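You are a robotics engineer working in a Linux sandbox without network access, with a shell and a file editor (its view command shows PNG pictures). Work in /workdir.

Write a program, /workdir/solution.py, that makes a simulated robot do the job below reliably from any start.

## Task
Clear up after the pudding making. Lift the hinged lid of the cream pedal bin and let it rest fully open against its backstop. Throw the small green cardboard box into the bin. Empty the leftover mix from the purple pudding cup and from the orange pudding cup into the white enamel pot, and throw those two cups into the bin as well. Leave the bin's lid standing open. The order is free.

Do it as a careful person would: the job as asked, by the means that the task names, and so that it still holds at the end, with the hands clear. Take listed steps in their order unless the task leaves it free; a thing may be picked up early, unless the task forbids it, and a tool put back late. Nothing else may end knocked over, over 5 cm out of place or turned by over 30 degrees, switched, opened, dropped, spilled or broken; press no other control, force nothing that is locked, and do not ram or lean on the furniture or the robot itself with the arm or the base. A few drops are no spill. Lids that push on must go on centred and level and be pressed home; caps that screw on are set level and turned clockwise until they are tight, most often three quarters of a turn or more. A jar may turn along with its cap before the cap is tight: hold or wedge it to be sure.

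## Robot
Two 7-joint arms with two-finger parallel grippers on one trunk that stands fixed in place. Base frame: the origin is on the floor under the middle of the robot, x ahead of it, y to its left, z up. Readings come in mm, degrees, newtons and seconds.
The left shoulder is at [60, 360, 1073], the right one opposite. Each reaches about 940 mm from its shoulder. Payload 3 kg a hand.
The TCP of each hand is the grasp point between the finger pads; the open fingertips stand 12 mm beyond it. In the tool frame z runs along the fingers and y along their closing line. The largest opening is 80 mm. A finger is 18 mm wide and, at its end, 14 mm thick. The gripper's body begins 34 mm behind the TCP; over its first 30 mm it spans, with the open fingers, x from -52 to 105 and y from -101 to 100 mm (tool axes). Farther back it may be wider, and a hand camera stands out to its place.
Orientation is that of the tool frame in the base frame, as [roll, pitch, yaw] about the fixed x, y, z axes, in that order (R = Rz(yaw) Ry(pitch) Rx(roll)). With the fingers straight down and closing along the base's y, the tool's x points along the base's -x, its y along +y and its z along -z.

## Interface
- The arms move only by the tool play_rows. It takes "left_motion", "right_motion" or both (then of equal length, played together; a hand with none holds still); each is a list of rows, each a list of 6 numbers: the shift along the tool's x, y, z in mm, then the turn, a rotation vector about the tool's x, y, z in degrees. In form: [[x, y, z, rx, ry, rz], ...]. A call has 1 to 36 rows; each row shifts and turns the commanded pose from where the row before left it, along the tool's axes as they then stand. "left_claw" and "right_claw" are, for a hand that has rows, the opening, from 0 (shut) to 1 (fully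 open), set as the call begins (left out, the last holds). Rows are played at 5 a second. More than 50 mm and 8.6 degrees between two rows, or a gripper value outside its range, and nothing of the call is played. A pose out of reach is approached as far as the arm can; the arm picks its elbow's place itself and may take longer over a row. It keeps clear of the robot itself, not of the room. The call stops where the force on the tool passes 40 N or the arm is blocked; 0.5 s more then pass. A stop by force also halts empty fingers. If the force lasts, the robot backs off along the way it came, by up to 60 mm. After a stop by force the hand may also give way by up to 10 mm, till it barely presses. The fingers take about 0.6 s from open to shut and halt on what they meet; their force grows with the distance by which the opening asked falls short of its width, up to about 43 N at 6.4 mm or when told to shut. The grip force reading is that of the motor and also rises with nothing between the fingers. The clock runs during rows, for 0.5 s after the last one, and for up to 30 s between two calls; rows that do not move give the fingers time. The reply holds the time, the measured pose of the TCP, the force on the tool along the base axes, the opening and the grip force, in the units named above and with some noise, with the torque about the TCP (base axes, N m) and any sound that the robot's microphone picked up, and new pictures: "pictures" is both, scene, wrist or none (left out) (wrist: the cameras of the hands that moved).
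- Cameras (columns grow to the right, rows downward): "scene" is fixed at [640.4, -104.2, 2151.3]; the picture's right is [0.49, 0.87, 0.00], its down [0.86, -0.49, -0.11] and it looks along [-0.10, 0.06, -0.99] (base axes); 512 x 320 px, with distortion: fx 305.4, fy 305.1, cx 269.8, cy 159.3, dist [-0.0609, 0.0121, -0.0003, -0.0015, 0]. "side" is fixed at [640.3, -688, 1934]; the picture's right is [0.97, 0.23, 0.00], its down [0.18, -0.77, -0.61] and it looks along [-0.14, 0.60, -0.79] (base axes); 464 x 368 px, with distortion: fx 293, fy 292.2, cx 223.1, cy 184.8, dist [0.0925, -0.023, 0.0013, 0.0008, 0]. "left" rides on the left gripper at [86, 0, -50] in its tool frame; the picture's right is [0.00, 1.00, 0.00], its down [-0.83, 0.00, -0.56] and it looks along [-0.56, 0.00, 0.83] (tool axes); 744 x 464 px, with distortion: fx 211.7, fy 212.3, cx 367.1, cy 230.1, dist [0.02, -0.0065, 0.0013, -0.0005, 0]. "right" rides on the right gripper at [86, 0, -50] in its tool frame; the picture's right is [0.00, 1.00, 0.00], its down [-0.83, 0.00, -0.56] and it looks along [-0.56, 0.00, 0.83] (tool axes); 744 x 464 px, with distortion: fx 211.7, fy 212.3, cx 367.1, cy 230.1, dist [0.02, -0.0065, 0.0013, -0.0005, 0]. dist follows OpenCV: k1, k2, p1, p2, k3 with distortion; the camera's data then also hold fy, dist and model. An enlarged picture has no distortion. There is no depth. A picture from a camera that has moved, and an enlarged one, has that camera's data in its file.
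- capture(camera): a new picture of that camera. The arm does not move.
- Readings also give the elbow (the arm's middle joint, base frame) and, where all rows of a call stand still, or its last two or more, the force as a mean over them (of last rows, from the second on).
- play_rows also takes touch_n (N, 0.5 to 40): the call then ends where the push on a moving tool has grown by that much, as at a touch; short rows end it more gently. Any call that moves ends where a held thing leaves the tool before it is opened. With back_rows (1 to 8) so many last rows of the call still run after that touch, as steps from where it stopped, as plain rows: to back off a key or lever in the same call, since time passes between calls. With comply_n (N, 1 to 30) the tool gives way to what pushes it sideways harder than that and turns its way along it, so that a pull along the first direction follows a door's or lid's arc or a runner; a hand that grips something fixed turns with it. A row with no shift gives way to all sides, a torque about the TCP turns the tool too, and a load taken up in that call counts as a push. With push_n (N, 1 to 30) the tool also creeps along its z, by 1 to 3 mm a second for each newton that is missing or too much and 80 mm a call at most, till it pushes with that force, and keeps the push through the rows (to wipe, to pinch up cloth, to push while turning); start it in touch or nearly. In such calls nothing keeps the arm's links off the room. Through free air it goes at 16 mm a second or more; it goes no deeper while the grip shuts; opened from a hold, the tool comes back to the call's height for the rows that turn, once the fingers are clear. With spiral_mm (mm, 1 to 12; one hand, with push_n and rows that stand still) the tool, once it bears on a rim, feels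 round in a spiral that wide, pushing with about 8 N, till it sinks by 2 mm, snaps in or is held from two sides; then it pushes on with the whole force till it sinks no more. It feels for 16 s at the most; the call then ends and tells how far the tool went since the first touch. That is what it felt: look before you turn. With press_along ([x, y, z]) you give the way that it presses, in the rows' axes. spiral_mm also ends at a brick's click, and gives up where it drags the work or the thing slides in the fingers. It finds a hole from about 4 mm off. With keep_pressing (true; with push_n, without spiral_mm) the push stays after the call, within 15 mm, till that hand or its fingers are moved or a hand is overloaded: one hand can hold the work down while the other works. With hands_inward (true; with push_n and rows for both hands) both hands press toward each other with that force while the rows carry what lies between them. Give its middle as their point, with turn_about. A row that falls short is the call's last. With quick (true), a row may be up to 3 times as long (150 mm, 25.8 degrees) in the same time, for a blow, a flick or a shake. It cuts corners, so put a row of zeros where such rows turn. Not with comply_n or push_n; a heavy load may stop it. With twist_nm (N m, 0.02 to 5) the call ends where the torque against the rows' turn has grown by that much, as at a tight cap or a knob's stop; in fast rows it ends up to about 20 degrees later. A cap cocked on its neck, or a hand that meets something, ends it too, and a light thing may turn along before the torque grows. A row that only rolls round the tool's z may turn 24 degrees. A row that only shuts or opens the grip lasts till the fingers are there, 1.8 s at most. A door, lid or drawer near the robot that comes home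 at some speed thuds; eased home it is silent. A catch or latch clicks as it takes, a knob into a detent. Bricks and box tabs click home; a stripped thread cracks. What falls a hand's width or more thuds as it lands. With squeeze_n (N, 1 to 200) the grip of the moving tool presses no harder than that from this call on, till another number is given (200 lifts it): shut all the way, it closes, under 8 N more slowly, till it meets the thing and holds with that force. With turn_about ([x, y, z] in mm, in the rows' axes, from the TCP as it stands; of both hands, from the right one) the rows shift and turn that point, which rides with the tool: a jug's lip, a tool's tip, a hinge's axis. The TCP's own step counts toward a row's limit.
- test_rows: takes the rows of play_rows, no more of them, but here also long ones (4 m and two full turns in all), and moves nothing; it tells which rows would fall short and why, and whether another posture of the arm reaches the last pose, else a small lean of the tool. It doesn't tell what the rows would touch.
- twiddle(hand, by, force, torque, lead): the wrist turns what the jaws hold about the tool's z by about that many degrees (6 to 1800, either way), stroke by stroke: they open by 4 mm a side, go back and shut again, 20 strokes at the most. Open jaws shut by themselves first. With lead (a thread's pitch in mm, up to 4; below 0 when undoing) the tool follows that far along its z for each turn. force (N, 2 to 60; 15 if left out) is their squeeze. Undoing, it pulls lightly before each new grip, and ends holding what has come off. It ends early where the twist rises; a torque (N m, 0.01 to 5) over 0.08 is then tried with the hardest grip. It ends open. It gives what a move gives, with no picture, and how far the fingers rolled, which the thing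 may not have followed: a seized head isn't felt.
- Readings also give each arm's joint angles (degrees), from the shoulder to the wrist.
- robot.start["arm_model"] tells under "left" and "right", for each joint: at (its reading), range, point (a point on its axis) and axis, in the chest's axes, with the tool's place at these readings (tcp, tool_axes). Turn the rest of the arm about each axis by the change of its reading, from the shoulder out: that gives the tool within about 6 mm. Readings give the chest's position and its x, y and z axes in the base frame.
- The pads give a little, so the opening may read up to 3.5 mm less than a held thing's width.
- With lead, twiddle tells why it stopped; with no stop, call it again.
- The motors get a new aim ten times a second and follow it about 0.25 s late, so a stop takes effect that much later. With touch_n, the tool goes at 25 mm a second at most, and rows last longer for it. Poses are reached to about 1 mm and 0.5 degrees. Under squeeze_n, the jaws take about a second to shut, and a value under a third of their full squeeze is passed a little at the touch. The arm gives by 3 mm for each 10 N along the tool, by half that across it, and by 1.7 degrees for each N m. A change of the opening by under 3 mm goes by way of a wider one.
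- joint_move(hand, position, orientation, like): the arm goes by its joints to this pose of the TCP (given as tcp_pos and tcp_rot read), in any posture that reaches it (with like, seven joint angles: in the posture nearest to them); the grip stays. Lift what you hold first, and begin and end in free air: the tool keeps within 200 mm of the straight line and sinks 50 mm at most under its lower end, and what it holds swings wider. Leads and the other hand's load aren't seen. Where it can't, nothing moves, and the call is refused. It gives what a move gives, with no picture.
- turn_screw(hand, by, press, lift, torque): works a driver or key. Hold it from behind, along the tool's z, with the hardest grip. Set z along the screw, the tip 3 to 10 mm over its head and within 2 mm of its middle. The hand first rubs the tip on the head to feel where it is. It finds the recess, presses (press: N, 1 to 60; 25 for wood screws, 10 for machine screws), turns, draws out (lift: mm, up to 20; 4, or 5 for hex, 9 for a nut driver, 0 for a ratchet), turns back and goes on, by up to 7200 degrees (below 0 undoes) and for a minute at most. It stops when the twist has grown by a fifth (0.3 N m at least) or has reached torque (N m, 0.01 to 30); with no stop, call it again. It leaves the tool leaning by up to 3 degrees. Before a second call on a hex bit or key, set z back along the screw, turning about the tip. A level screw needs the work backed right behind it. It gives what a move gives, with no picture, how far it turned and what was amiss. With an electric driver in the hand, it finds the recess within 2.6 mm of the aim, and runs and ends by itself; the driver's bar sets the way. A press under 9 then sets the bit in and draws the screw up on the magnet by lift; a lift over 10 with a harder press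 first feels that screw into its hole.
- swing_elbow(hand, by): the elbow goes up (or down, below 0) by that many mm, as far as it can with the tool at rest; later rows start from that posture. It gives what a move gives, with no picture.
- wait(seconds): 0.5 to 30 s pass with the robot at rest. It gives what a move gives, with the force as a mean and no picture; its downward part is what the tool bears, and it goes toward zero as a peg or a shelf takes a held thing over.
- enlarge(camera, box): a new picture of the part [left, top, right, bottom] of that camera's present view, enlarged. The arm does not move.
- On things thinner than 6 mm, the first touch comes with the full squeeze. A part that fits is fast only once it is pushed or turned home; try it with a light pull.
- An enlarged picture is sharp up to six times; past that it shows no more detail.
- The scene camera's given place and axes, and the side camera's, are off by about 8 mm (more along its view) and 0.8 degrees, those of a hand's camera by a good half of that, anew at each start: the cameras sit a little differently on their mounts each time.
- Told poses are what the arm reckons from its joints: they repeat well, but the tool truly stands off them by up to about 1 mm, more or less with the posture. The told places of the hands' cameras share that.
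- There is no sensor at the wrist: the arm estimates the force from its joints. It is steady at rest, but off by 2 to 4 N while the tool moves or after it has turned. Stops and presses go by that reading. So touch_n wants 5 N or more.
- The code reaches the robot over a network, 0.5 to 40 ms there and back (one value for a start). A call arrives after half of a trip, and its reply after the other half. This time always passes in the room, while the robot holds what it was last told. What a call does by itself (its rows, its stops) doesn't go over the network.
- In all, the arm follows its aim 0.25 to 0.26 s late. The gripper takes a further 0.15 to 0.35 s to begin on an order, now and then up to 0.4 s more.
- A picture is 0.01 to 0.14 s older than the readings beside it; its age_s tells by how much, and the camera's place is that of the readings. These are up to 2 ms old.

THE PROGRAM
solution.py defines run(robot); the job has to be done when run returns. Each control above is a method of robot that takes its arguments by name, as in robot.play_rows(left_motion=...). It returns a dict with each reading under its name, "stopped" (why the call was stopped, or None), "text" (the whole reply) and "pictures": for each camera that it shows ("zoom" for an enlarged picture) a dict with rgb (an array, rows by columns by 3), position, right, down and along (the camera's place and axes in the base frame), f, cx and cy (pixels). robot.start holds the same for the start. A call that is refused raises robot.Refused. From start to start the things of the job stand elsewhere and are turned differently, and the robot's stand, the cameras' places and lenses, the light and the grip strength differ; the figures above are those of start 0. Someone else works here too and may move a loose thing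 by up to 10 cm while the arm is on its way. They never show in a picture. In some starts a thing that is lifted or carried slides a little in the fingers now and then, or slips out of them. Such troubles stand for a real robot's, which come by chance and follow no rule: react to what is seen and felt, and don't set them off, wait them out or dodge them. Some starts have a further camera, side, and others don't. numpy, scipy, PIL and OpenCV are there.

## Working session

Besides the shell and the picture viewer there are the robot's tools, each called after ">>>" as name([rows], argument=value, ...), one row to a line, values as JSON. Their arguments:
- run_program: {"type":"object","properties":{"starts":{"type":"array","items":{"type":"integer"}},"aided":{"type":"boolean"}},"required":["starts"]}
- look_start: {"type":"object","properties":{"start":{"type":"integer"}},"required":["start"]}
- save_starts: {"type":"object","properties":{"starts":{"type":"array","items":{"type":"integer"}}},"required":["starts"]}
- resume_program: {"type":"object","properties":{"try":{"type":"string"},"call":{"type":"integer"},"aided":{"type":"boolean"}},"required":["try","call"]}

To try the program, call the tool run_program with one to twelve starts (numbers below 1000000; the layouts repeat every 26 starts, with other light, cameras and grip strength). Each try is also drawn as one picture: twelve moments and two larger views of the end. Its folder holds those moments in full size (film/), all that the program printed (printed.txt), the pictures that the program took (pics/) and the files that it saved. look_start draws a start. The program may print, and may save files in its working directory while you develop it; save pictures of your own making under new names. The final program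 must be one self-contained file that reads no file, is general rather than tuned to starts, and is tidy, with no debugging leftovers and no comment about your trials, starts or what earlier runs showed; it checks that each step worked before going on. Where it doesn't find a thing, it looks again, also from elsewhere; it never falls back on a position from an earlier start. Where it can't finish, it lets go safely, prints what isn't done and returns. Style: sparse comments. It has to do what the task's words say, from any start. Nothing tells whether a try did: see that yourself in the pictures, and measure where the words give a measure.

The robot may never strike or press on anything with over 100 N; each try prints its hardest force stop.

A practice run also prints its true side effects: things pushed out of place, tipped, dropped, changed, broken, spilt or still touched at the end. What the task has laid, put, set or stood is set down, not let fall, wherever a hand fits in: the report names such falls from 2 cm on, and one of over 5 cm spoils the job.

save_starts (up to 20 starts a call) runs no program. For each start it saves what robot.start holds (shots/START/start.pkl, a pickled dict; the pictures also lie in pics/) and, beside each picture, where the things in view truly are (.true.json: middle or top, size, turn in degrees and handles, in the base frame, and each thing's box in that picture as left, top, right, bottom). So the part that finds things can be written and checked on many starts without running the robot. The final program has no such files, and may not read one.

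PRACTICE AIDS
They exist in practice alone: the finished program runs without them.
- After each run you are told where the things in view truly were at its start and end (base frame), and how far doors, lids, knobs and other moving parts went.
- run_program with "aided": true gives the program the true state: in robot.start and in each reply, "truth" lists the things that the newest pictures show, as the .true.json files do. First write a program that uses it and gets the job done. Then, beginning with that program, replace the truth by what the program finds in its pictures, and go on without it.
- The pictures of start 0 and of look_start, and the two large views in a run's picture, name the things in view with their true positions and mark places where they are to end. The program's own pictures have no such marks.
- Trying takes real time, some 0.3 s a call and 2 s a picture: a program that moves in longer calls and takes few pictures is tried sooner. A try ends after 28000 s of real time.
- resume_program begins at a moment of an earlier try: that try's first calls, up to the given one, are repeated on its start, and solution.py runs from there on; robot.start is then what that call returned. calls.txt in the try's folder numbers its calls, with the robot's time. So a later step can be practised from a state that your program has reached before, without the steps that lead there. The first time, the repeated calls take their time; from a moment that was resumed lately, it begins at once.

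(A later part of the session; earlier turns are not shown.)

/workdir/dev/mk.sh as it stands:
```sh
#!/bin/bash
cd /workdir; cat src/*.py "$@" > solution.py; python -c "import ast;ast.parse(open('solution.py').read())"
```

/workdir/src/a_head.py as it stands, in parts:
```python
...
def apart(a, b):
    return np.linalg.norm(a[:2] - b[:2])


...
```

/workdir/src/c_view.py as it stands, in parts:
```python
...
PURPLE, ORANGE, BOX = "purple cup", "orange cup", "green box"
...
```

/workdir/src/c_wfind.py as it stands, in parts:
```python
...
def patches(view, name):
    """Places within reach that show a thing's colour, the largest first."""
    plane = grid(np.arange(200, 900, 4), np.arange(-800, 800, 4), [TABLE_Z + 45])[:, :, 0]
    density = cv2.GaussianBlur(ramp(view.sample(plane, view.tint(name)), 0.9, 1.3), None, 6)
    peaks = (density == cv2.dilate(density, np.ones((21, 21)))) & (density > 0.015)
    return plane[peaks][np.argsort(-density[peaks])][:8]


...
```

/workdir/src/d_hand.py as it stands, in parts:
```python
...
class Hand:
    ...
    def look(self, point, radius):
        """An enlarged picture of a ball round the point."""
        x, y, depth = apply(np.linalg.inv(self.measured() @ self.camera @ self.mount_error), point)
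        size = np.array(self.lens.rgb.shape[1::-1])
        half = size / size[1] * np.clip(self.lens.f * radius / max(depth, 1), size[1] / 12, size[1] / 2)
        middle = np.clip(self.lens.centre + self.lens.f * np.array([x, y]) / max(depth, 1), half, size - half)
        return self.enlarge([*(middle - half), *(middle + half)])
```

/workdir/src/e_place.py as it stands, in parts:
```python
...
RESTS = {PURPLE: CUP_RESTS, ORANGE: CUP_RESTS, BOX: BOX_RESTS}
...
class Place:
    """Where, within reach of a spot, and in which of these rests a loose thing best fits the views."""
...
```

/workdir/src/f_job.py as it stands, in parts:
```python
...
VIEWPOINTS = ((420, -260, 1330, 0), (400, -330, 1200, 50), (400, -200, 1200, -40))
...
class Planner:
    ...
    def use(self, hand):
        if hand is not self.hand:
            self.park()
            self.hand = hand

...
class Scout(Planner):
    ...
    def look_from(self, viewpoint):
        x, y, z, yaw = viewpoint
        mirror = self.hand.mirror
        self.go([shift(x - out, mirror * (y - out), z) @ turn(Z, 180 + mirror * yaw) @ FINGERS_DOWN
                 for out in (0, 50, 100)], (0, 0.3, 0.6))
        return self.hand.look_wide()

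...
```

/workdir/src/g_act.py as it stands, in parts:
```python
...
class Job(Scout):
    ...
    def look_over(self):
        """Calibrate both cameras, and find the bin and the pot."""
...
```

>>> run_program(starts=[2007,3128,3081,3077,3117,3047])

```text
start 2007: the program ran to its end; ended at 255 s after 139 calls; force stops 0; side effects: none; picture: runs/031_start2007/film.png
truly, at the start (base frame, mm): pedal bin lid middle [682.0, 76.0, 1123.0], turned to -0.0 degrees (shut 0.0, open 94.0); empty agar box middle [613.0, -259.0, 797.0], turned 98.0 degrees; pedal bin middle [683.0, 76.0, 932.0], turned -91.0 degrees; purple pudding cup middle [536.0, -443.0, 783.0], turned 59.0 degrees; enamel pot middle [894.0, -258.0, 806.0], turned -95.0 degrees; orange pudding cup middle [448.0, -247.0, 783.0], turned 80.0 degrees
truly, at the end (base frame, mm): pedal bin lid middle [832.0, 74.0, 1234.0], turned to 94.0 degrees (shut 0.0, open 94.0); empty agar box middle [647.0, 77.0, 802.0], turned -105.0 degrees; pedal bin middle [685.0, 79.0, 932.0], turned -92.0 degrees; purple pudding cup middle [719.0, 148.0, 816.0], turned -173.0 degrees; enamel pot middle [894.0, -258.0, 806.0], turned -95.0 degrees; orange pudding cup middle [747.0, 47.0, 816.0], turned -75.0 degrees
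truly, parts that move: pedal bin lid turns from 0 (shut) to 94 (open) degrees: -0 at the start, -0 to 94 on the way, 94 at the end; pedal turns from 0 (shut) to 6 (open) degrees: -0 at the start, -0 to -0 on the way, -0 at the end; agar box flap turns from 0 (shut) to 150 (open) degrees: -0 at the start, -0 to -0 on the way, 0 at the end
All done.

start 3128: the program ran to its end; ended at 246 s after 138 calls; force stops 0; side effects: none; picture: runs/031_start3128/film.png
truly, at the start (base frame, mm): pedal bin lid middle [634.0, 195.0, 1123.0], turned to -0.0 degrees (shut 0.0, open 94.0); empty agar box middle [648.0, -165.0, 797.0], turned 74.0 degrees; pedal bin middle [635.0, 194.0, 932.0], turned -145.0 degrees; purple pudding cup middle [552.0, -384.0, 783.0], turned 99.0 degrees; enamel pot middle [853.0, -196.0, 806.0], turned 163.0 degrees; orange pudding cup middle [436.0, -291.0, 783.0], turned 121.0 degrees
truly, at the end (base frame, mm): pedal bin lid middle [719.0, 72.0, 1234.0], turned to 94.0 degrees (shut 0.0, open 94.0); empty agar box middle [564.0, 173.0, 799.0], turned 104.0 degrees; pedal bin middle [635.0, 194.0, 932.0], turned -145.0 degrees; purple pudding cup middle [659.0, 191.0, 816.0], turned -141.0 degrees; enamel pot middle [853.0, -196.0, 806.0], turned 163.0 degrees; orange pudding cup middle [640.0, 119.0, 816.0], turned 13.0 degrees
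truly, parts that move: pedal bin lid turns from 0 (shut) to 94 (open) degrees: -0 at the start, -0 to 94 on the way, 94 at the end; pedal turns from 0 (shut) to 6 (open) degrees: -0 at the start, -0 to -0 on the way, -0 at the end; agar box flap turns from 0 (shut) to 150 (open) degrees: -0 at the start, -0 to 0.3 on the way, 0 at the end; gas knob turns from 0 (shut) to 170 (open) degrees: 0 at the start, 0 to 0 on the way, 0 at the end; cartridge cover turns from 0 (shut) to 120 (open) degrees: -0 at the start, -0 to -0 on the way, -0 at the end; cartridge lock slides from 0 (shut) to 10 (open) mm: 0 at the start, 0 to 0 on the way, 0 at the end; agar box flap turns from 0 (shut) to 150 (open) degrees: -0 at the start, -0 to -0 on the way, -0 at the end; agar box flap turns from 0 (shut) to 150 (open) degrees: -0 at the start, -0 to -0 on the way, -0 at the end
All done.

start 3081: the program ran to its end; ended at 245 s after 141 calls; force stops 0; side effects: none; picture: runs/031_start3081/film.png
truly, at the start (base frame, mm): pedal bin lid middle [607.0, 208.0, 1123.0], turned to -0.0 degrees (shut 0.0, open 94.0); empty agar box middle [557.0, -145.0, 797.0], turned 74.0 degrees; pedal bin middle [608.0, 207.0, 932.0], turned -143.0 degrees; purple pudding cup middle [520.0, -382.0, 783.0], turned -82.0 degrees; enamel pot middle [737.0, -172.0, 806.0], turned 86.0 degrees; orange pudding cup middle [505.0, -55.0, 783.0], turned 9.0 degrees
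truly, at the end (base frame, mm): pedal bin lid middle [698.0, 89.0, 1234.0], turned to 94.0 degrees (shut 0.0, open 94.0); empty agar box middle [538.0, 188.0, 799.0], turned 108.0 degrees; pedal bin middle [608.0, 207.0, 932.0], turned -142.0 degrees; purple pudding cup middle [588.0, 266.0, 807.0], turned -17.0 degrees; enamel pot middle [737.0, -172.0, 806.0], turned 86.0 degrees; orange pudding cup middle [672.0, 178.0, 815.0], turned 111.0 degrees
truly, parts that move: pedal bin lid turns from 0 (shut) to 94 (open) degrees: -0 at the start, -0 to 94 on the way, 94 at the end; pedal turns from 0 (shut) to 6 (open) degrees: -0 at the start, -0 to -0 on the way, -0 at the end; agar box flap turns from 0 (shut) to 150 (open) degrees: -0 at the start, -0 to -0 on the way, -0 at the end; gas knob turns from 0 (shut) to 170 (open) degrees: 0 at the start, 0 to 0 on the way, 0 at the end; cartridge cover turns from 0 (shut) to 120 (open) degrees: -0 at the start, -0 to -0 on the way, -0 at the end; cartridge lock slides from 0 (shut) to 10 (open) mm: 0 at the start, 0 to 0 on the way, 0 at the end; agar box flap turns from 0 (shut) to 150 (open) degrees: -0 at the start, -0 to -0 on the way, -0 at the end; agar box flap turns from 0 (shut) to 150 (open) degrees: 0 at the start, 0 to 0 on the way, 0 at the end
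All done.

start 3077: the program ran to its end; ended at 241 s after 139 calls; force stops 0; side effects: none; picture: runs/031_start3077/film.png
truly, at the start (base frame, mm): pedal bin lid middle [586.0, 221.0, 1123.0], turned to -0.0 degrees (shut 0.0, open 94.0); empty agar box middle [595.0, -46.0, 797.0], turned -89.0 degrees; pedal bin middle [587.0, 221.0, 932.0], turned -91.0 degrees; purple pudding cup middle [448.0, -209.0, 783.0], turned -84.0 degrees; enamel pot middle [805.0, -140.0, 806.0], turned -85.0 degrees; orange pudding cup middle [425.0, -5.0, 783.0], turned 163.0 degrees
truly, at the end (base frame, mm): pedal bin lid middle [735.0, 219.0, 1234.0], turned to 94.0 degrees (shut 0.0, open 94.0); empty agar box middle [534.0, 180.0, 802.0], turned -32.0 degrees; pedal bin middle [587.0, 221.0, 932.0], turned -91.0 degrees; purple pudding cup middle [604.0, 176.0, 807.0], turned 121.0 degrees; enamel pot middle [805.0, -140.0, 806.0], turned -85.0 degrees; orange pudding cup middle [641.0, 279.0, 816.0], turned 42.0 degrees
truly, parts that move: pedal bin lid turns from 0 (shut) to 94 (open) degrees: -0 at the start, -0 to 94 on the way, 94 at the end; pedal turns from 0 (shut) to 6 (open) degrees: -0 at the start, -0 to -0 on the way, -0 at the end; agar box flap turns from 0 (shut) to 150 (open) degrees: -0 at the start, -0 to -0 on the way, -0 at the end; gas knob turns from 0 (shut) to 170 (open) degrees: 0 at the start, 0 to 0 on the way, 0 at the end; agar box flap turns from 0 (shut) to 150 (open) degrees: -0 at the start, -0 to -0 on the way, -0 at the end; agar box flap turns from 0 (shut) to 150 (open) degrees: -0 at the start, -0 to -0 on the way, -0 at the end; agar box flap turns from 0 (shut) to 150 (open) degrees: -0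 at the start, -0 to -0 on the way, -0 at the end; cartridge cover turns from 0 (shut) to 120 (open) degrees: -0 at the start, -0 to -0 on the way, -0 at the end
All done.

start 3117: the program ran to its end; ended at 249 s after 145 calls; force stops 0; side effects: none; picture: runs/031_start3117/film.png
truly, at the start (base frame, mm): pedal bin lid middle [570.0, 176.0, 1123.0], turned to -0.0 degrees (shut 0.0, open 94.0); empty agar box middle [603.0, -275.0, 797.0], turned -31.0 degrees; pedal bin middle [570.0, 177.0, 932.0], turned -7.0 degrees; purple pudding cup middle [494.0, -264.0, 783.0], turned 100.0 degrees; enamel pot middle [835.0, -175.0, 806.0], turned 94.0 degrees; orange pudding cup middle [507.0, -112.0, 783.0], turned 79.0 degrees
truly, at the end (base frame, mm): pedal bin lid middle [587.0, 324.0, 1234.0], turned to 94.0 degrees (shut 0.0, open 94.0); empty agar box middle [635.0, 162.0, 821.0], turned 73.0 degrees; pedal bin middle [570.0, 177.0, 932.0], turned -7.0 degrees; purple pudding cup middle [544.0, 100.0, 816.0], turned -39.0 degrees; enamel pot middle [835.0, -175.0, 806.0], turned 94.0 degrees; orange pudding cup middle [590.0, 245.0, 815.0], turned -137.0 degrees
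truly, parts that move: pedal bin lid turns from 0 (shut) to 94 (open) degrees: -0 at the start, -0 to 94 on the way, 94 at the end; agar box flap turns from 0 (shut) to 150 (open) degrees: -0 at the start, -0 to 21.5 on the way, 21.3 at the end; pedal turns from 0 (shut) to 6 (open) degrees: -0 at the start, -0 to -0 on the way, -0 at the end; gas knob turns from 0 (shut) to 170 (open) degrees: 0 at the start, 0 to 0 on the way, 0 at the end; cartridge cover turns from 0 (shut) to 120 (open) degrees: -0 at the start, -0 to -0 on the way, -0 at the end; agar box flap turns from 0 (shut) to 150 (open) degrees: -0 at the start, -0 to -0 on the way, -0 at the end; agar box flap turns from 0 (shut) to 150 (open) degrees: 21.5 at the start, 21.4 to 21.5 on the way, 21.4 at the end
All done.

start 3047: the program ran to its end; ended at 254 s after 139 calls; force stops 0; side effects: none; picture: runs/031_start3047/film.png
truly, at the start (base frame, mm): pedal bin lid middle [682.0, 76.0, 1123.0], turned to -0.0 degrees (shut 0.0, open 94.0); empty agar box middle [613.0, -259.0, 797.0], turned 98.0 degrees; pedal bin middle [683.0, 76.0, 932.0], turned -91.0 degrees; purple pudding cup middle [536.0, -443.0, 783.0], turned 59.0 degrees; enamel pot middle [894.0, -258.0, 806.0], turned -95.0 degrees; orange pudding cup middle [448.0, -247.0, 783.0], turned 80.0 degrees
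truly, at the end (base frame, mm): pedal bin lid middle [831.0, 74.0, 1234.0], turned to 94.0 degrees (shut 0.0, open 94.0); empty agar box middle [646.0, 82.0, 802.0], turned -101.0 degrees; pedal bin middle [683.0, 77.0, 932.0], turned -91.0 degrees; purple pudding cup middle [758.0, 58.0, 816.0], turned -103.0 degrees; enamel pot middle [894.0, -258.0, 806.0], turned -95.0 degrees; orange pudding cup middle [676.0, 11.0, 807.0], turned -156.0 degrees
truly, parts that move: pedal bin lid turns from 0 (shut) to 94 (open) degrees: -0 at the start, -0 to 94 on the way, 94 at the end; pedal turns from 0 (shut) to 6 (open) degrees: -0 at the start, -0 to -0 on the way, -0 at the end; agar box flap turns from 0 (shut) to 150 (open) degrees: -0 at the start, -0 to -0 on the way, 0 at the end
All done.
```

```bash
cd /workdir; cat > dev/g2.py <<'E'


NAMES = {PURPLE: 'purple pudding cup', ORANGE: 'orange pudding cup', BOX: 'empty agar box'}
def do(j):
    j.look_over()
    for hand, vp in product((j.right, j.left), VIEWPOINTS):
        j.use(hand); v = j.look_from(vp)
        for name in NAMES:
            c = np.array(hand.robot.T[NAMES[name]]['centre'])
            g = [Place(name, RESTS[name][:1], [v], (x, y, 0), 32) for x, y, _ in patches(v, name)]
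            for p in sorted([p for p in g if apart(p.spot, c) > 25 and p.score > 0.25], key=lambda p: -p.score)[:2]:
                q = Place(name, RESTS[name][:1], [hand.look(p.middle, 90)], p.spot, 24)
                if apart(q.spot, c) > 15: print('DECOY', f'{q.score:.2f}', name[:3], f'{p.score:.2f}', q.spot[:2].round(), round(apart(q.spot, c)))
Job.do = do
E
dev/mk.sh dev/spy.py dev/g2.py
```

```text
(no output)
```

>>> run_program(starts=[0,1,3022,3058,3081], aided=true)

```text
start 0: the program ran to its end; ended at 48 s after 55 calls; force stops 0; side effects: none; picture: runs/032_start0/film.png
truly, at the start (base frame, mm): pedal bin lid middle [625.0, 166.0, 1123.0], turned to -0.0 degrees (shut 0.0, open 94.0); empty agar box middle [634.0, -64.0, 797.0], turned -65.0 degrees; pedal bin middle [626.0, 167.0, 932.0], turned -56.0 degrees; purple pudding cup middle [494.0, -436.0, 783.0], turned 91.0 degrees; enamel pot middle [806.0, -232.0, 806.0], turned -94.0 degrees; orange pudding cup middle [469.0, -226.0, 783.0], turned 19.0 degrees
truly, at the end (base frame, mm): pedal bin lid middle [625.0, 166.0, 1123.0], turned to -0.0 degrees (shut 0.0, open 94.0); empty agar box middle [634.0, -64.0, 797.0], turned -65.0 degrees; pedal bin middle [626.0, 167.0, 932.0], turned -56.0 degrees; purple pudding cup middle [494.0, -436.0, 783.0], turned 91.0 degrees; enamel pot middle [806.0, -232.0, 806.0], turned -94.0 degrees; orange pudding cup middle [469.0, -226.0, 783.0], turned 19.0 degrees
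truly, parts that move: pedal bin lid turns from 0 (shut) to 94 (open) degrees: -0 at the start, -0 to -0 on the way, -0 at the end; pedal turns from 0 (shut) to 6 (open) degrees: -0 at the start, -0 to -0 on the way, -0 at the end

start 1: the program ran to its end; ended at 53 s after 58 calls; force stops 0; side effects: none; picture: runs/032_start1/film.png
truly, at the start (base frame, mm): pedal bin lid middle [610.0, 212.0, 1123.0], turned to -0.0 degrees (shut 0.0, open 94.0); empty agar box middle [560.0, -186.0, 797.0], turned -143.0 degrees; pedal bin middle [611.0, 212.0, 932.0], turned -114.0 degrees; purple pudding cup middle [460.0, -351.0, 783.0], turned 155.0 degrees; enamel pot middle [756.0, -161.0, 806.0], turned -178.0 degrees; orange pudding cup middle [489.0, -52.0, 783.0], turned 48.0 degrees
truly, at the end (base frame, mm): pedal bin lid middle [610.0, 212.0, 1123.0], turned to -0.0 degrees (shut 0.0, open 94.0); empty agar box middle [560.0, -186.0, 797.0], turned -143.0 degrees; pedal bin middle [611.0, 212.0, 932.0], turned -114.0 degrees; purple pudding cup middle [460.0, -351.0, 783.0], turned 155.0 degrees; enamel pot middle [756.0, -161.0, 806.0], turned -178.0 degrees; orange pudding cup middle [489.0, -52.0, 783.0], turned 48.0 degrees
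truly, parts that move: pedal bin lid turns from 0 (shut) to 94 (open) degrees: -0 at the start, -0 to -0 on the way, -0 at the end; pedal turns from 0 (shut) to 6 (open) degrees: -0 at the start, -0 to -0 on the way, -0 at the end; agar box flap turns from 0 (shut) to 150 (open) degrees: -0 at the start, -0 to -0 on the way, -0 at the end

start 3022: the program ran to its end; ended at 51 s after 50 calls; force stops 0; side effects: none; picture: runs/032_start3022/film.png
truly, at the start (base frame, mm): pedal bin lid middle [633.0, 165.0, 1123.0], turned to -0.0 degrees (shut 0.0, open 94.0); empty agar box middle [579.0, -116.0, 797.0], turned -55.0 degrees; pedal bin middle [634.0, 165.0, 932.0], turned -78.0 degrees; purple pudding cup middle [450.0, -321.0, 783.0], turned 123.0 degrees; enamel pot middle [790.0, -161.0, 806.0], turned -141.0 degrees; orange pudding cup middle [394.0, -150.0, 783.0], turned -33.0 degrees
truly, at the end (base frame, mm): pedal bin lid middle [633.0, 165.0, 1123.0], turned to -0.0 degrees (shut 0.0, open 94.0); empty agar box middle [579.0, -116.0, 797.0], turned -55.0 degrees; pedal bin middle [634.0, 165.0, 932.0], turned -78.0 degrees; purple pudding cup middle [450.0, -321.0, 783.0], turned 123.0 degrees; enamel pot middle [790.0, -161.0, 806.0], turned -141.0 degrees; orange pudding cup middle [394.0, -150.0, 783.0], turned -33.0 degrees
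truly, parts that move: pedal bin lid turns from 0 (shut) to 94 (open) degrees: -0 at the start, -0 to -0 on the way, -0 at the end; pedal turns from 0 (shut) to 6 (open) degrees: -0 at the start, -0 to -0 on the way, -0 at the end; agar box flap turns from 0 (shut) to 150 (open) degrees: -0 at the start, -0 to -0 on the way, -0 at the end

start 3058: the program ran to its end; ended at 48 s after 48 calls; force stops 0; side effects: none; picture: runs/032_start3058/film.png
truly, at the start (base frame, mm): pedal bin lid middle [535.0, 156.0, 1123.0], turned to -0.0 degrees (shut 0.0, open 94.0); empty agar box middle [520.0, -60.0, 797.0], turned -90.0 degrees; pedal bin middle [535.0, 155.0, 932.0], turned -156.0 degrees; purple pudding cup middle [462.0, -331.0, 783.0], turned 180.0 degrees; enamel pot middle [682.0, -189.0, 806.0], turned 178.0 degrees; orange pudding cup middle [337.0, -193.0, 783.0], turned -120.0 degrees
truly, at the end (base frame, mm): pedal bin lid middle [535.0, 156.0, 1123.0], turned to -0.0 degrees (shut 0.0, open 94.0); empty agar box middle [520.0, -60.0, 797.0], turned -90.0 degrees; pedal bin middle [535.0, 155.0, 932.0], turned -156.0 degrees; purple pudding cup middle [462.0, -331.0, 783.0], turned 180.0 degrees; enamel pot middle [682.0, -189.0, 806.0], turned 178.0 degrees; orange pudding cup middle [337.0, -193.0, 783.0], turned -120.0 degrees
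truly, parts that move: pedal bin lid turns from 0 (shut) to 94 (open) degrees: -0 at the start, -0 to -0 on the way, -0 at the end; pedal turns from 0 (shut) to 6 (open) degrees: -0 at the start, -0 to -0 on the way, -0 at the end; gas knob turns from 0 (shut) to 170 (open) degrees: 0 at the start, 0 to 0 on the way, 0 at the end; agar box flap turns from 0 (shut) to 150 (open) degrees: -0 at the start, -0 to -0 on the way, -0 at the end

start 3081: the program ran to its end; ended at 50 s after 49 calls; force stops 0; side effects: none; picture: runs/032_start3081/film.png
truly, at the start (base frame, mm): pedal bin lid middle [607.0, 208.0, 1123.0], turned to -0.0 degrees (shut 0.0, open 94.0); empty agar box middle [557.0, -145.0, 797.0], turned 74.0 degrees; pedal bin middle [608.0, 207.0, 932.0], turned -143.0 degrees; purple pudding cup middle [520.0, -382.0, 783.0], turned -82.0 degrees; enamel pot middle [737.0, -172.0, 806.0], turned 86.0 degrees; orange pudding cup middle [505.0, -55.0, 783.0], turned 9.0 degrees
truly, at the end (base frame, mm): pedal bin lid middle [607.0, 208.0, 1123.0], turned to -0.0 degrees (shut 0.0, open 94.0); empty agar box middle [557.0, -145.0, 797.0], turned 74.0 degrees; pedal bin middle [608.0, 207.0, 932.0], turned -143.0 degrees; purple pudding cup middle [520.0, -382.0, 783.0], turned -82.0 degrees; enamel pot middle [737.0, -172.0, 806.0], turned 86.0 degrees; orange pudding cup middle [505.0, -55.0, 783.0], turned 9.0 degrees
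truly, parts that move: pedal bin lid turns from 0 (shut) to 94 (open) degrees: -0 at the start, -0 to -0 on the way, -0 at the end; pedal turns from 0 (shut) to 6 (open) degrees: -0 at the start, -0 to -0 on the way, -0 at the end; agar box flap turns from 0 (shut) to 150 (open) degrees: -0 at the start, -0 to -0 on the way, -0 at the end
```

```bash
cd /workdir; dev/mk.sh; n=$(ls runs | tail -1 | cut -c1-3); echo $n; for d in runs/${n}_*; do echo $d $(grep -c DECOY $d/printed.txt) $(grep DECOY $d/printed.txt | sort -r | head -4 | cut -c6- | tr '\n' ';'); done
```

```text
032
runs/032_start0 11 0.45 ora 0.39 [ 584. -234.] 115; 0.43 ora 0.43 [ 578. -226.] 109; 0.43 ora 0.40 [ 578. -246.] 110; 0.29 ora 0.41 [643. 430.] 679;
runs/032_start1 13 0.39 gre 0.31 [ 751. -230.] 196; 0.35 ora 0.41 [ 344. -388.] 365; 0.34 ora 0.45 [654. -12.] 170; 0.34 ora 0.31 [347. 172.] 266;
runs/032_start3022 6 0.37 pur 0.37 [ 576. -529.] 243; 0.35 ora 0.33 [596. 514.] 694; 0.31 ora 0.28 [643. 432.] 633; 0.29 ora 0.28 [346. 151.] 305;
runs/032_start3058 3 0.31 ora 0.28 [546. 517.] 740; 0.25 ora 0.26 [590. 440.] 681; 0.22 ora 0.26 [594. 398.] 644;
runs/032_start3081 4 0.30 ora 0.26 [642. 443.] 517; 0.28 ora 0.28 [594. 514.] 576; 0.18 ora 0.33 [742. 428.] 538; 0.15 ora 0.30 [600. 653.] 714;
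```

```bash
cd /workdir; cmp solution.py /tmp/sol_v3.py && echo same
```

```text
same
```

>>> run_program(starts=[41007,41008,41009,41010,41011,41012,41013,41014])

```text
start 41007: the program ran to its end; ended at 256 s after 139 calls; force stops 0; side effects: none; picture: runs/033_start41007/film.png
truly, at the start (base frame, mm): pedal bin lid middle [682.0, 76.0, 1123.0], turned to -0.0 degrees (shut 0.0, open 94.0); empty agar box middle [613.0, -259.0, 797.0], turned 98.0 degrees; pedal bin middle [683.0, 76.0, 932.0], turned -90.0 degrees; purple pudding cup middle [536.0, -443.0, 783.0], turned 59.0 degrees; enamel pot middle [894.0, -258.0, 806.0], turned -95.0 degrees; orange pudding cup middle [448.0, -247.0, 783.0], turned 80.0 degrees
truly, at the end (base frame, mm): pedal bin lid middle [831.0, 75.0, 1234.0], turned to 94.0 degrees (shut 0.0, open 94.0); empty agar box middle [750.0, 49.0, 799.0], turned -115.0 degrees; pedal bin middle [683.0, 76.0, 932.0], turned -91.0 degrees; purple pudding cup middle [623.0, 29.0, 807.0], turned -31.0 degrees; enamel pot middle [894.0, -258.0, 806.0], turned -95.0 degrees; orange pudding cup middle [637.0, 127.0, 815.0], turned -99.0 degrees
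truly, parts that move: pedal bin lid turns from 0 (shut) to 94 (open) degrees: -0 at the start, -0 to 94 on the way, 94 at the end; pedal turns from 0 (shut) to 6 (open) degrees: -0 at the start, -0 to -0 on the way, -0 at the end; agar box flap turns from 0 (shut) to 150 (open) degrees: -0 at the start, -0 to 0.7 on the way, -0 at the end; agar box flap turns from 0 (shut) to 150 (open) degrees: -0 at the start, -0 to -0 on the way, -0 at the end; agar box flap turns from 0 (shut) to 150 (open) degrees: 0.7 at the start, 0.7 to 0.7 on the way, 0.7 at the end
All done.

start 41008: the program ran to its end; ended at 246 s after 139 calls; force stops 0; side effects: none; picture: runs/033_start41008/film.png
truly, at the start (base frame, mm): pedal bin lid middle [633.0, 165.0, 1123.0], turned to -0.0 degrees (shut 0.0, open 94.0); empty agar box middle [579.0, -116.0, 797.0], turned -55.0 degrees; pedal bin middle [634.0, 165.0, 932.0], turned -78.0 degrees; purple pudding cup middle [450.0, -321.0, 783.0], turned 123.0 degrees; enamel pot middle [790.0, -161.0, 806.0], turned -141.0 degrees; orange pudding cup middle [394.0, -150.0, 783.0], turned -33.0 degrees
truly, at the end (base frame, mm): pedal bin lid middle [779.0, 195.0, 1234.0], turned to 94.0 degrees (shut 0.0, open 94.0); empty agar box middle [638.0, 142.0, 799.0], turned -20.0 degrees; pedal bin middle [634.0, 165.0, 932.0], turned -78.0 degrees; purple pudding cup middle [601.0, 232.0, 807.0], turned 109.0 degrees; enamel pot middle [790.0, -161.0, 806.0], turned -141.0 degrees; orange pudding cup middle [638.0, 130.0, 837.0], turned 138.0 degrees
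truly, parts that move: pedal bin lid turns from 0 (shut) to 94 (open) degrees: -0 at the start, -0 to 94 on the way, 94 at the end; pedal turns from 0 (shut) to 6 (open) degrees: -0 at the start, -0 to -0 on the way, -0 at the end; agar box flap turns from 0 (shut) to 150 (open) degrees: -0 at the start, -0 to 30.4 on the way, 28.5 at the end; gas knob turns from 0 (shut) to 170 (open) degrees: 0 at the start, 0 to 0 on the way, 0 at the end; cartridge cover turns from 0 (shut) to 120 (open) degrees: -0 at the start, -0 to -0 on the way, -0 at the end; agar box flap turns from 0 (shut) to 150 (open) degrees: -0 at the start, -0 to -0 on the way, -0 at the end; agar box flap turns from 0 (shut) to 150 (open) degrees: 30.4 at the start, 30.4 to 30.4 on the way, 30.4 at the end; agar box flap turns from 0 (shut) to 150 (open) degrees: 29.7 at the start, 29.7 to 29.7 on the way, 29.7 at the end
All done.

start 41009: the program ran to its end; ended at 251 s after 141 calls; force stops 0; side effects: none; picture: runs/033_start41009/film.png
truly, at the start (base frame, mm): pedal bin lid middle [537.0, 180.0, 1123.0], turned to -0.0 degrees (shut 0.0, open 94.0); empty agar box middle [503.0, -68.0, 797.0], turned -49.0 degrees; pedal bin middle [537.0, 179.0, 932.0], turned -160.0 degrees; purple pudding cup middle [331.0, -303.0, 783.0], turned -155.0 degrees; enamel pot middle [675.0, -154.0, 806.0], turned 84.0 degrees; orange pudding cup middle [343.0, -163.0, 783.0], turned 121.0 degrees
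truly, at the end (base frame, mm): pedal bin lid middle [588.0, 40.0, 1234.0], turned to 94.0 degrees (shut 0.0, open 94.0); empty agar box middle [522.0, 188.0, 812.0], turned 138.0 degrees; pedal bin middle [536.0, 178.0, 932.0], turned -159.0 degrees; purple pudding cup middle [462.0, 139.0, 815.0], turned 167.0 degrees; enamel pot middle [675.0, -154.0, 806.0], turned 84.0 degrees; orange pudding cup middle [605.0, 172.0, 807.0], turned 112.0 degrees
truly, parts that move: pedal bin lid turns from 0 (shut) to 94 (open) degrees: -0 at the start, -0 to 94 on the way, 94 at the end; pedal turns from 0 (shut) to 6 (open) degrees: -0 at the start, -0 to -0 on the way, -0 at the end; gas knob turns from 0 (shut) to 170 (open) degrees: 0 at the start, 0 to 0 on the way, 0 at the end; agar box flap turns from 0 (shut) to 150 (open) degrees: -0 at the start, -0 to 16 on the way, 15.8 at the end; cartridge cover turns from 0 (shut) to 120 (open) degrees: -0 at the start, -0 to -0 on the way, -0 at the end; cartridge lock slides from 0 (shut) to 10 (open) mm: 0 at the start, 0 to 0 on the way, 0 at the end; agar box flap turns from 0 (shut) to 150 (open) degrees: 16 at the start, 16 to 16 on the way, 16 at the end; agar box flap turns from 0 (shut) to 150 (open) degrees: -0 at the start, -0 to -0 on the way, -0 at the end
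All done.

start 41010: the program ran to its end; ended at 246 s after 138 calls; force stops 0; side effects: none; picture: runs/033_start41010/film.png
truly, at the start (base frame, mm): pedal bin lid middle [634.0, 195.0, 1123.0], turned to -0.0 degrees (shut 0.0, open 94.0); empty agar box middle [648.0, -165.0, 797.0], turned 74.0 degrees; pedal bin middle [635.0, 194.0, 932.0], turned -146.0 degrees; purple pudding cup middle [552.0, -384.0, 783.0], turned 99.0 degrees; enamel pot middle [853.0, -196.0, 806.0], turned 163.0 degrees; orange pudding cup middle [436.0, -291.0, 783.0], turned 121.0 degrees
truly, at the end (base frame, mm): pedal bin lid middle [719.0, 72.0, 1234.0], turned to 94.0 degrees (shut 0.0, open 94.0); empty agar box middle [566.0, 179.0, 799.0], turned 107.0 degrees; pedal bin middle [635.0, 194.0, 932.0], turned -146.0 degrees; purple pudding cup middle [711.0, 182.0, 807.0], turned 4.0 degrees; enamel pot middle [853.0, -196.0, 806.0], turned 163.0 degrees; orange pudding cup middle [642.0, 121.0, 815.0], turned 33.0 degrees
truly, parts that move: pedal bin lid turns from 0 (shut) to 94 (open) degrees: -0 at the start, -0 to 94 on the way, 94 at the end; pedal turns from 0 (shut) to 6 (open) degrees: -0 at the start, -0 to -0 on the way, -0 at the end; agar box flap turns from 0 (shut) to 150 (open) degrees: -0 at the start, -0 to 0.4 on the way, 0.4 at the end; gas knob turns from 0 (shut) to 170 (open) degrees: 0 at the start, 0 to 0 on the way, 0 at the end; cartridge cover turns from 0 (shut) to 120 (open) degrees: -0 at the start, -0 to -0 on the way, -0 at the end; cartridge lock slides from 0 (shut) to 10 (open) mm: 0 at the start, 0 to 0 on the way, 0 at the end
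All done.

start 41011: the program ran to its end; ended at 251 s after 140 calls; force stops 0; side effects: none; picture: runs/033_start41011/film.png
truly, at the start (base frame, mm): pedal bin lid middle [586.0, 221.0, 1123.0], turned to -0.0 degrees (shut 0.0, open 94.0); empty agar box middle [595.0, -46.0, 797.0], turned -89.0 degrees; pedal bin middle [587.0, 221.0, 932.0], turned -91.0 degrees; purple pudding cup middle [448.0, -209.0, 783.0], turned -84.0 degrees; enamel pot middle [805.0, -140.0, 806.0], turned -85.0 degrees; orange pudding cup middle [425.0, -5.0, 783.0], turned 163.0 degrees
truly, at the end (base frame, mm): pedal bin lid middle [735.0, 219.0, 1234.0], turned to 94.0 degrees (shut 0.0, open 94.0); empty agar box middle [526.0, 176.0, 799.0], turned 38.0 degrees; pedal bin middle [587.0, 221.0, 932.0], turned -91.0 degrees; purple pudding cup middle [579.0, 218.0, 816.0], turned 55.0 degrees; enamel pot middle [805.0, -140.0, 806.0], turned -85.0 degrees; orange pudding cup middle [546.0, 282.0, 816.0], turned 17.0 degrees
truly, parts that move: pedal bin lid turns from 0 (shut) to 94 (open) degrees: -0 at the start, -0 to 94 on the way, 94 at the end; pedal turns from 0 (shut) to 6 (open) degrees: -0 at the start, -0 to -0 on the way, -0 at the end; agar box flap turns from 0 (shut) to 150 (open) degrees: -0 at the start, -0 to 15.2 on the way, 13.1 at the end; gas knob turns from 0 (shut) to 170 (open) degrees: 0 at the start, 0 to 0 on the way, 0 at the end; agar box flap turns from 0 (shut) to 150 (open) degrees: -0 at the start, -0 to -0 on the way, -0 at the end; agar box flap turns from 0 (shut) to 150 (open) degrees: -0 at the start, -0 to -0 on the way, -0 at the end; agar box flap turns from 0 (shut) to 150 (open) degrees: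 -0 at the start, -0 to -0 on the way, -0 at the end; agar box flap turns from 0 (shut) to 150 (open) degrees: -0 at the start, -0 to -0 on the way, -0 at the end
All done.

start 41012: the program ran to its end; ended at 255 s after 141 calls; force stops 0; side effects: none; picture: runs/033_start41012/film.png
truly, at the start (base frame, mm): pedal bin lid middle [616.0, 146.0, 1123.0], turned to -0.0 degrees (shut 0.0, open 94.0); empty agar box middle [630.0, -144.0, 797.0], turned -163.0 degrees; pedal bin middle [616.0, 145.0, 932.0], turned -165.0 degrees; purple pudding cup middle [548.0, -313.0, 783.0], turned 7.0 degrees; enamel pot middle [844.0, -249.0, 806.0], turned 85.0 degrees; orange pudding cup middle [372.0, -283.0, 783.0], turned -145.0 degrees
truly, at the end (base frame, mm): pedal bin lid middle [653.0, 1.0, 1234.0], turned to 94.0 degrees (shut 0.0, open 94.0); empty agar box middle [655.0, 127.0, 821.0], turned -129.0 degrees; pedal bin middle [615.0, 144.0, 932.0], turned -165.0 degrees; purple pudding cup middle [548.0, 111.0, 807.0], turned 12.0 degrees; enamel pot middle [844.0, -249.0, 806.0], turned 85.0 degrees; orange pudding cup middle [665.0, 202.0, 815.0], turned 161.0 degrees
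truly, parts that move: pedal bin lid turns from 0 (shut) to 94 (open) degrees: -0 at the start, -0 to 94 on the way, 94 at the end; pedal turns from 0 (shut) to 6 (open) degrees: -0 at the start, -0 to -0 on the way, -0 at the end; gas knob turns from 0 (shut) to 170 (open) degrees: 0 at the start, 0 to 0 on the way, 0 at the end; agar box flap turns from 0 (shut) to 150 (open) degrees: -0 at the start, -0 to -0 on the way, -0 at the end; cartridge cover turns from 0 (shut) to 120 (open) degrees: -0 at the start, -0 to -0 on the way, -0 at the end; cartridge lock slides from 0 (shut) to 10 (open) mm: 0 at the start, 0 to 0 on the way, 0 at the end; agar box flap turns from 0 (shut) to 150 (open) degrees: -0 at the start, -0 to -0 on the way, -0 at the end; agar box flap turns from 0 (shut) to 150 (open) degrees: -0 at the start, -0 to -0 on the way, -0 at the end
All done.

start 41013: the program ran to its end; ended at 248 s after 140 calls; force stops 0; side effects: none; picture: runs/033_start41013/film.png
truly, at the start (base frame, mm): pedal bin lid middle [574.0, 141.0, 1123.0], turned to -0.0 degrees (shut 0.0, open 94.0); empty agar box middle [570.0, -60.0, 797.0], turned -90.0 degrees; pedal bin middle [574.0, 140.0, 932.0], turned -166.0 degrees; purple pudding cup middle [539.0, -179.0, 783.0], turned 48.0 degrees; enamel pot middle [768.0, -172.0, 806.0], turned 101.0 degrees; orange pudding cup middle [386.0, -119.0, 783.0], turned 28.0 degrees
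truly, at the end (base frame, mm): pedal bin lid middle [610.0, -4.0, 1234.0], turned to 94.0 degrees (shut 0.0, open 94.0); empty agar box middle [558.0, 143.0, 812.0], turned 134.0 degrees; pedal bin middle [574.0, 140.0, 932.0], turned -166.0 degrees; purple pudding cup middle [650.0, 114.0, 816.0], turned 106.0 degrees; enamel pot middle [768.0, -172.0, 806.0], turned 101.0 degrees; orange pudding cup middle [623.0, 203.0, 815.0], turned 142.0 degrees
truly, parts that move: pedal bin lid turns from 0 (shut) to 94 (open) degrees: -0 at the start, -0 to 94 on the way, 94 at the end; pedal turns from 0 (shut) to 6 (open) degrees: -0 at the start, -0 to -0 on the way, -0 at the end; agar box flap turns from 0 (shut) to 150 (open) degrees: -0 at the start, -0 to 25.8 on the way, 20.4 at the end; gas knob turns from 0 (shut) to 170 (open) degrees: 0 at the start, 0 to 0 on the way, 0 at the end; cartridge cover turns from 0 (shut) to 120 (open) degrees: -0 at the start, -0 to -0 on the way, -0 at the end; cartridge lock slides from 0 (shut) to 10 (open) mm: 0 at the start, 0 to 0 on the way, 0 at the end; agar box flap turns from 0 (shut) to 150 (open) degrees: 25.8 at the start, 25.8 to 25.8 on the way, 25.8 at the end; agar box flap turns from 0 (shut) to 150 (open) degrees: -0 at the start, -0 to -0 on the way, -0 at the end
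All done.

start 41014: the program ran to its end; ended at 243 s after 141 calls; force stops 0; side effects: none; picture: runs/033_start41014/film.png
truly, at the start (base frame, mm): pedal bin lid middle [634.0, 188.0, 1123.0], turned to -0.0 degrees (shut 0.0, open 94.0); empty agar box middle [560.0, -12.0, 797.0], turned -122.0 degrees; pedal bin middle [635.0, 188.0, 932.0], turned -92.0 degrees; purple pudding cup middle [550.0, -332.0, 783.0], turned -160.0 degrees; enamel pot middle [817.0, -285.0, 806.0], turned 81.0 degrees; orange pudding cup middle [384.0, -152.0, 783.0], turned -28.0 degrees
truly, at the end (base frame, mm): pedal bin lid middle [783.0, 183.0, 1234.0], turned to 94.0 degrees (shut 0.0, open 94.0); empty agar box middle [619.0, 182.0, 812.0], turned -37.0 degrees; pedal bin middle [635.0, 188.0, 932.0], turned -92.0 degrees; purple pudding cup middle [703.0, 146.0, 815.0], turned 55.0 degrees; enamel pot middle [817.0, -285.0, 806.0], turned 81.0 degrees; orange pudding cup middle [611.0, 189.0, 870.0], turned 166.0 degrees
truly, parts that move: pedal bin lid turns from 0 (shut) to 94 (open) degrees: -0 at the start, -0 to 94 on the way, 94 at the end; pedal turns from 0 (shut) to 6 (open) degrees: -0 at the start, -0 to -0 on the way, -0 at the end; agar box flap turns from 0 (shut) to 150 (open) degrees: -0 at the start, -0 to 24.2 on the way, 24.2 at the end; gas knob turns from 0 (shut) to 170 (open) degrees: 0 at the start, 0 to 0 on the way, 0 at the end; cartridge cover turns from 0 (shut) to 120 (open) degrees: -0 at the start, -0 to -0 on the way, -0 at the end; cartridge lock slides from 0 (shut) to 10 (open) mm: 0 at the start, 0 to 0 on the way, 0 at the end
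All done.
```

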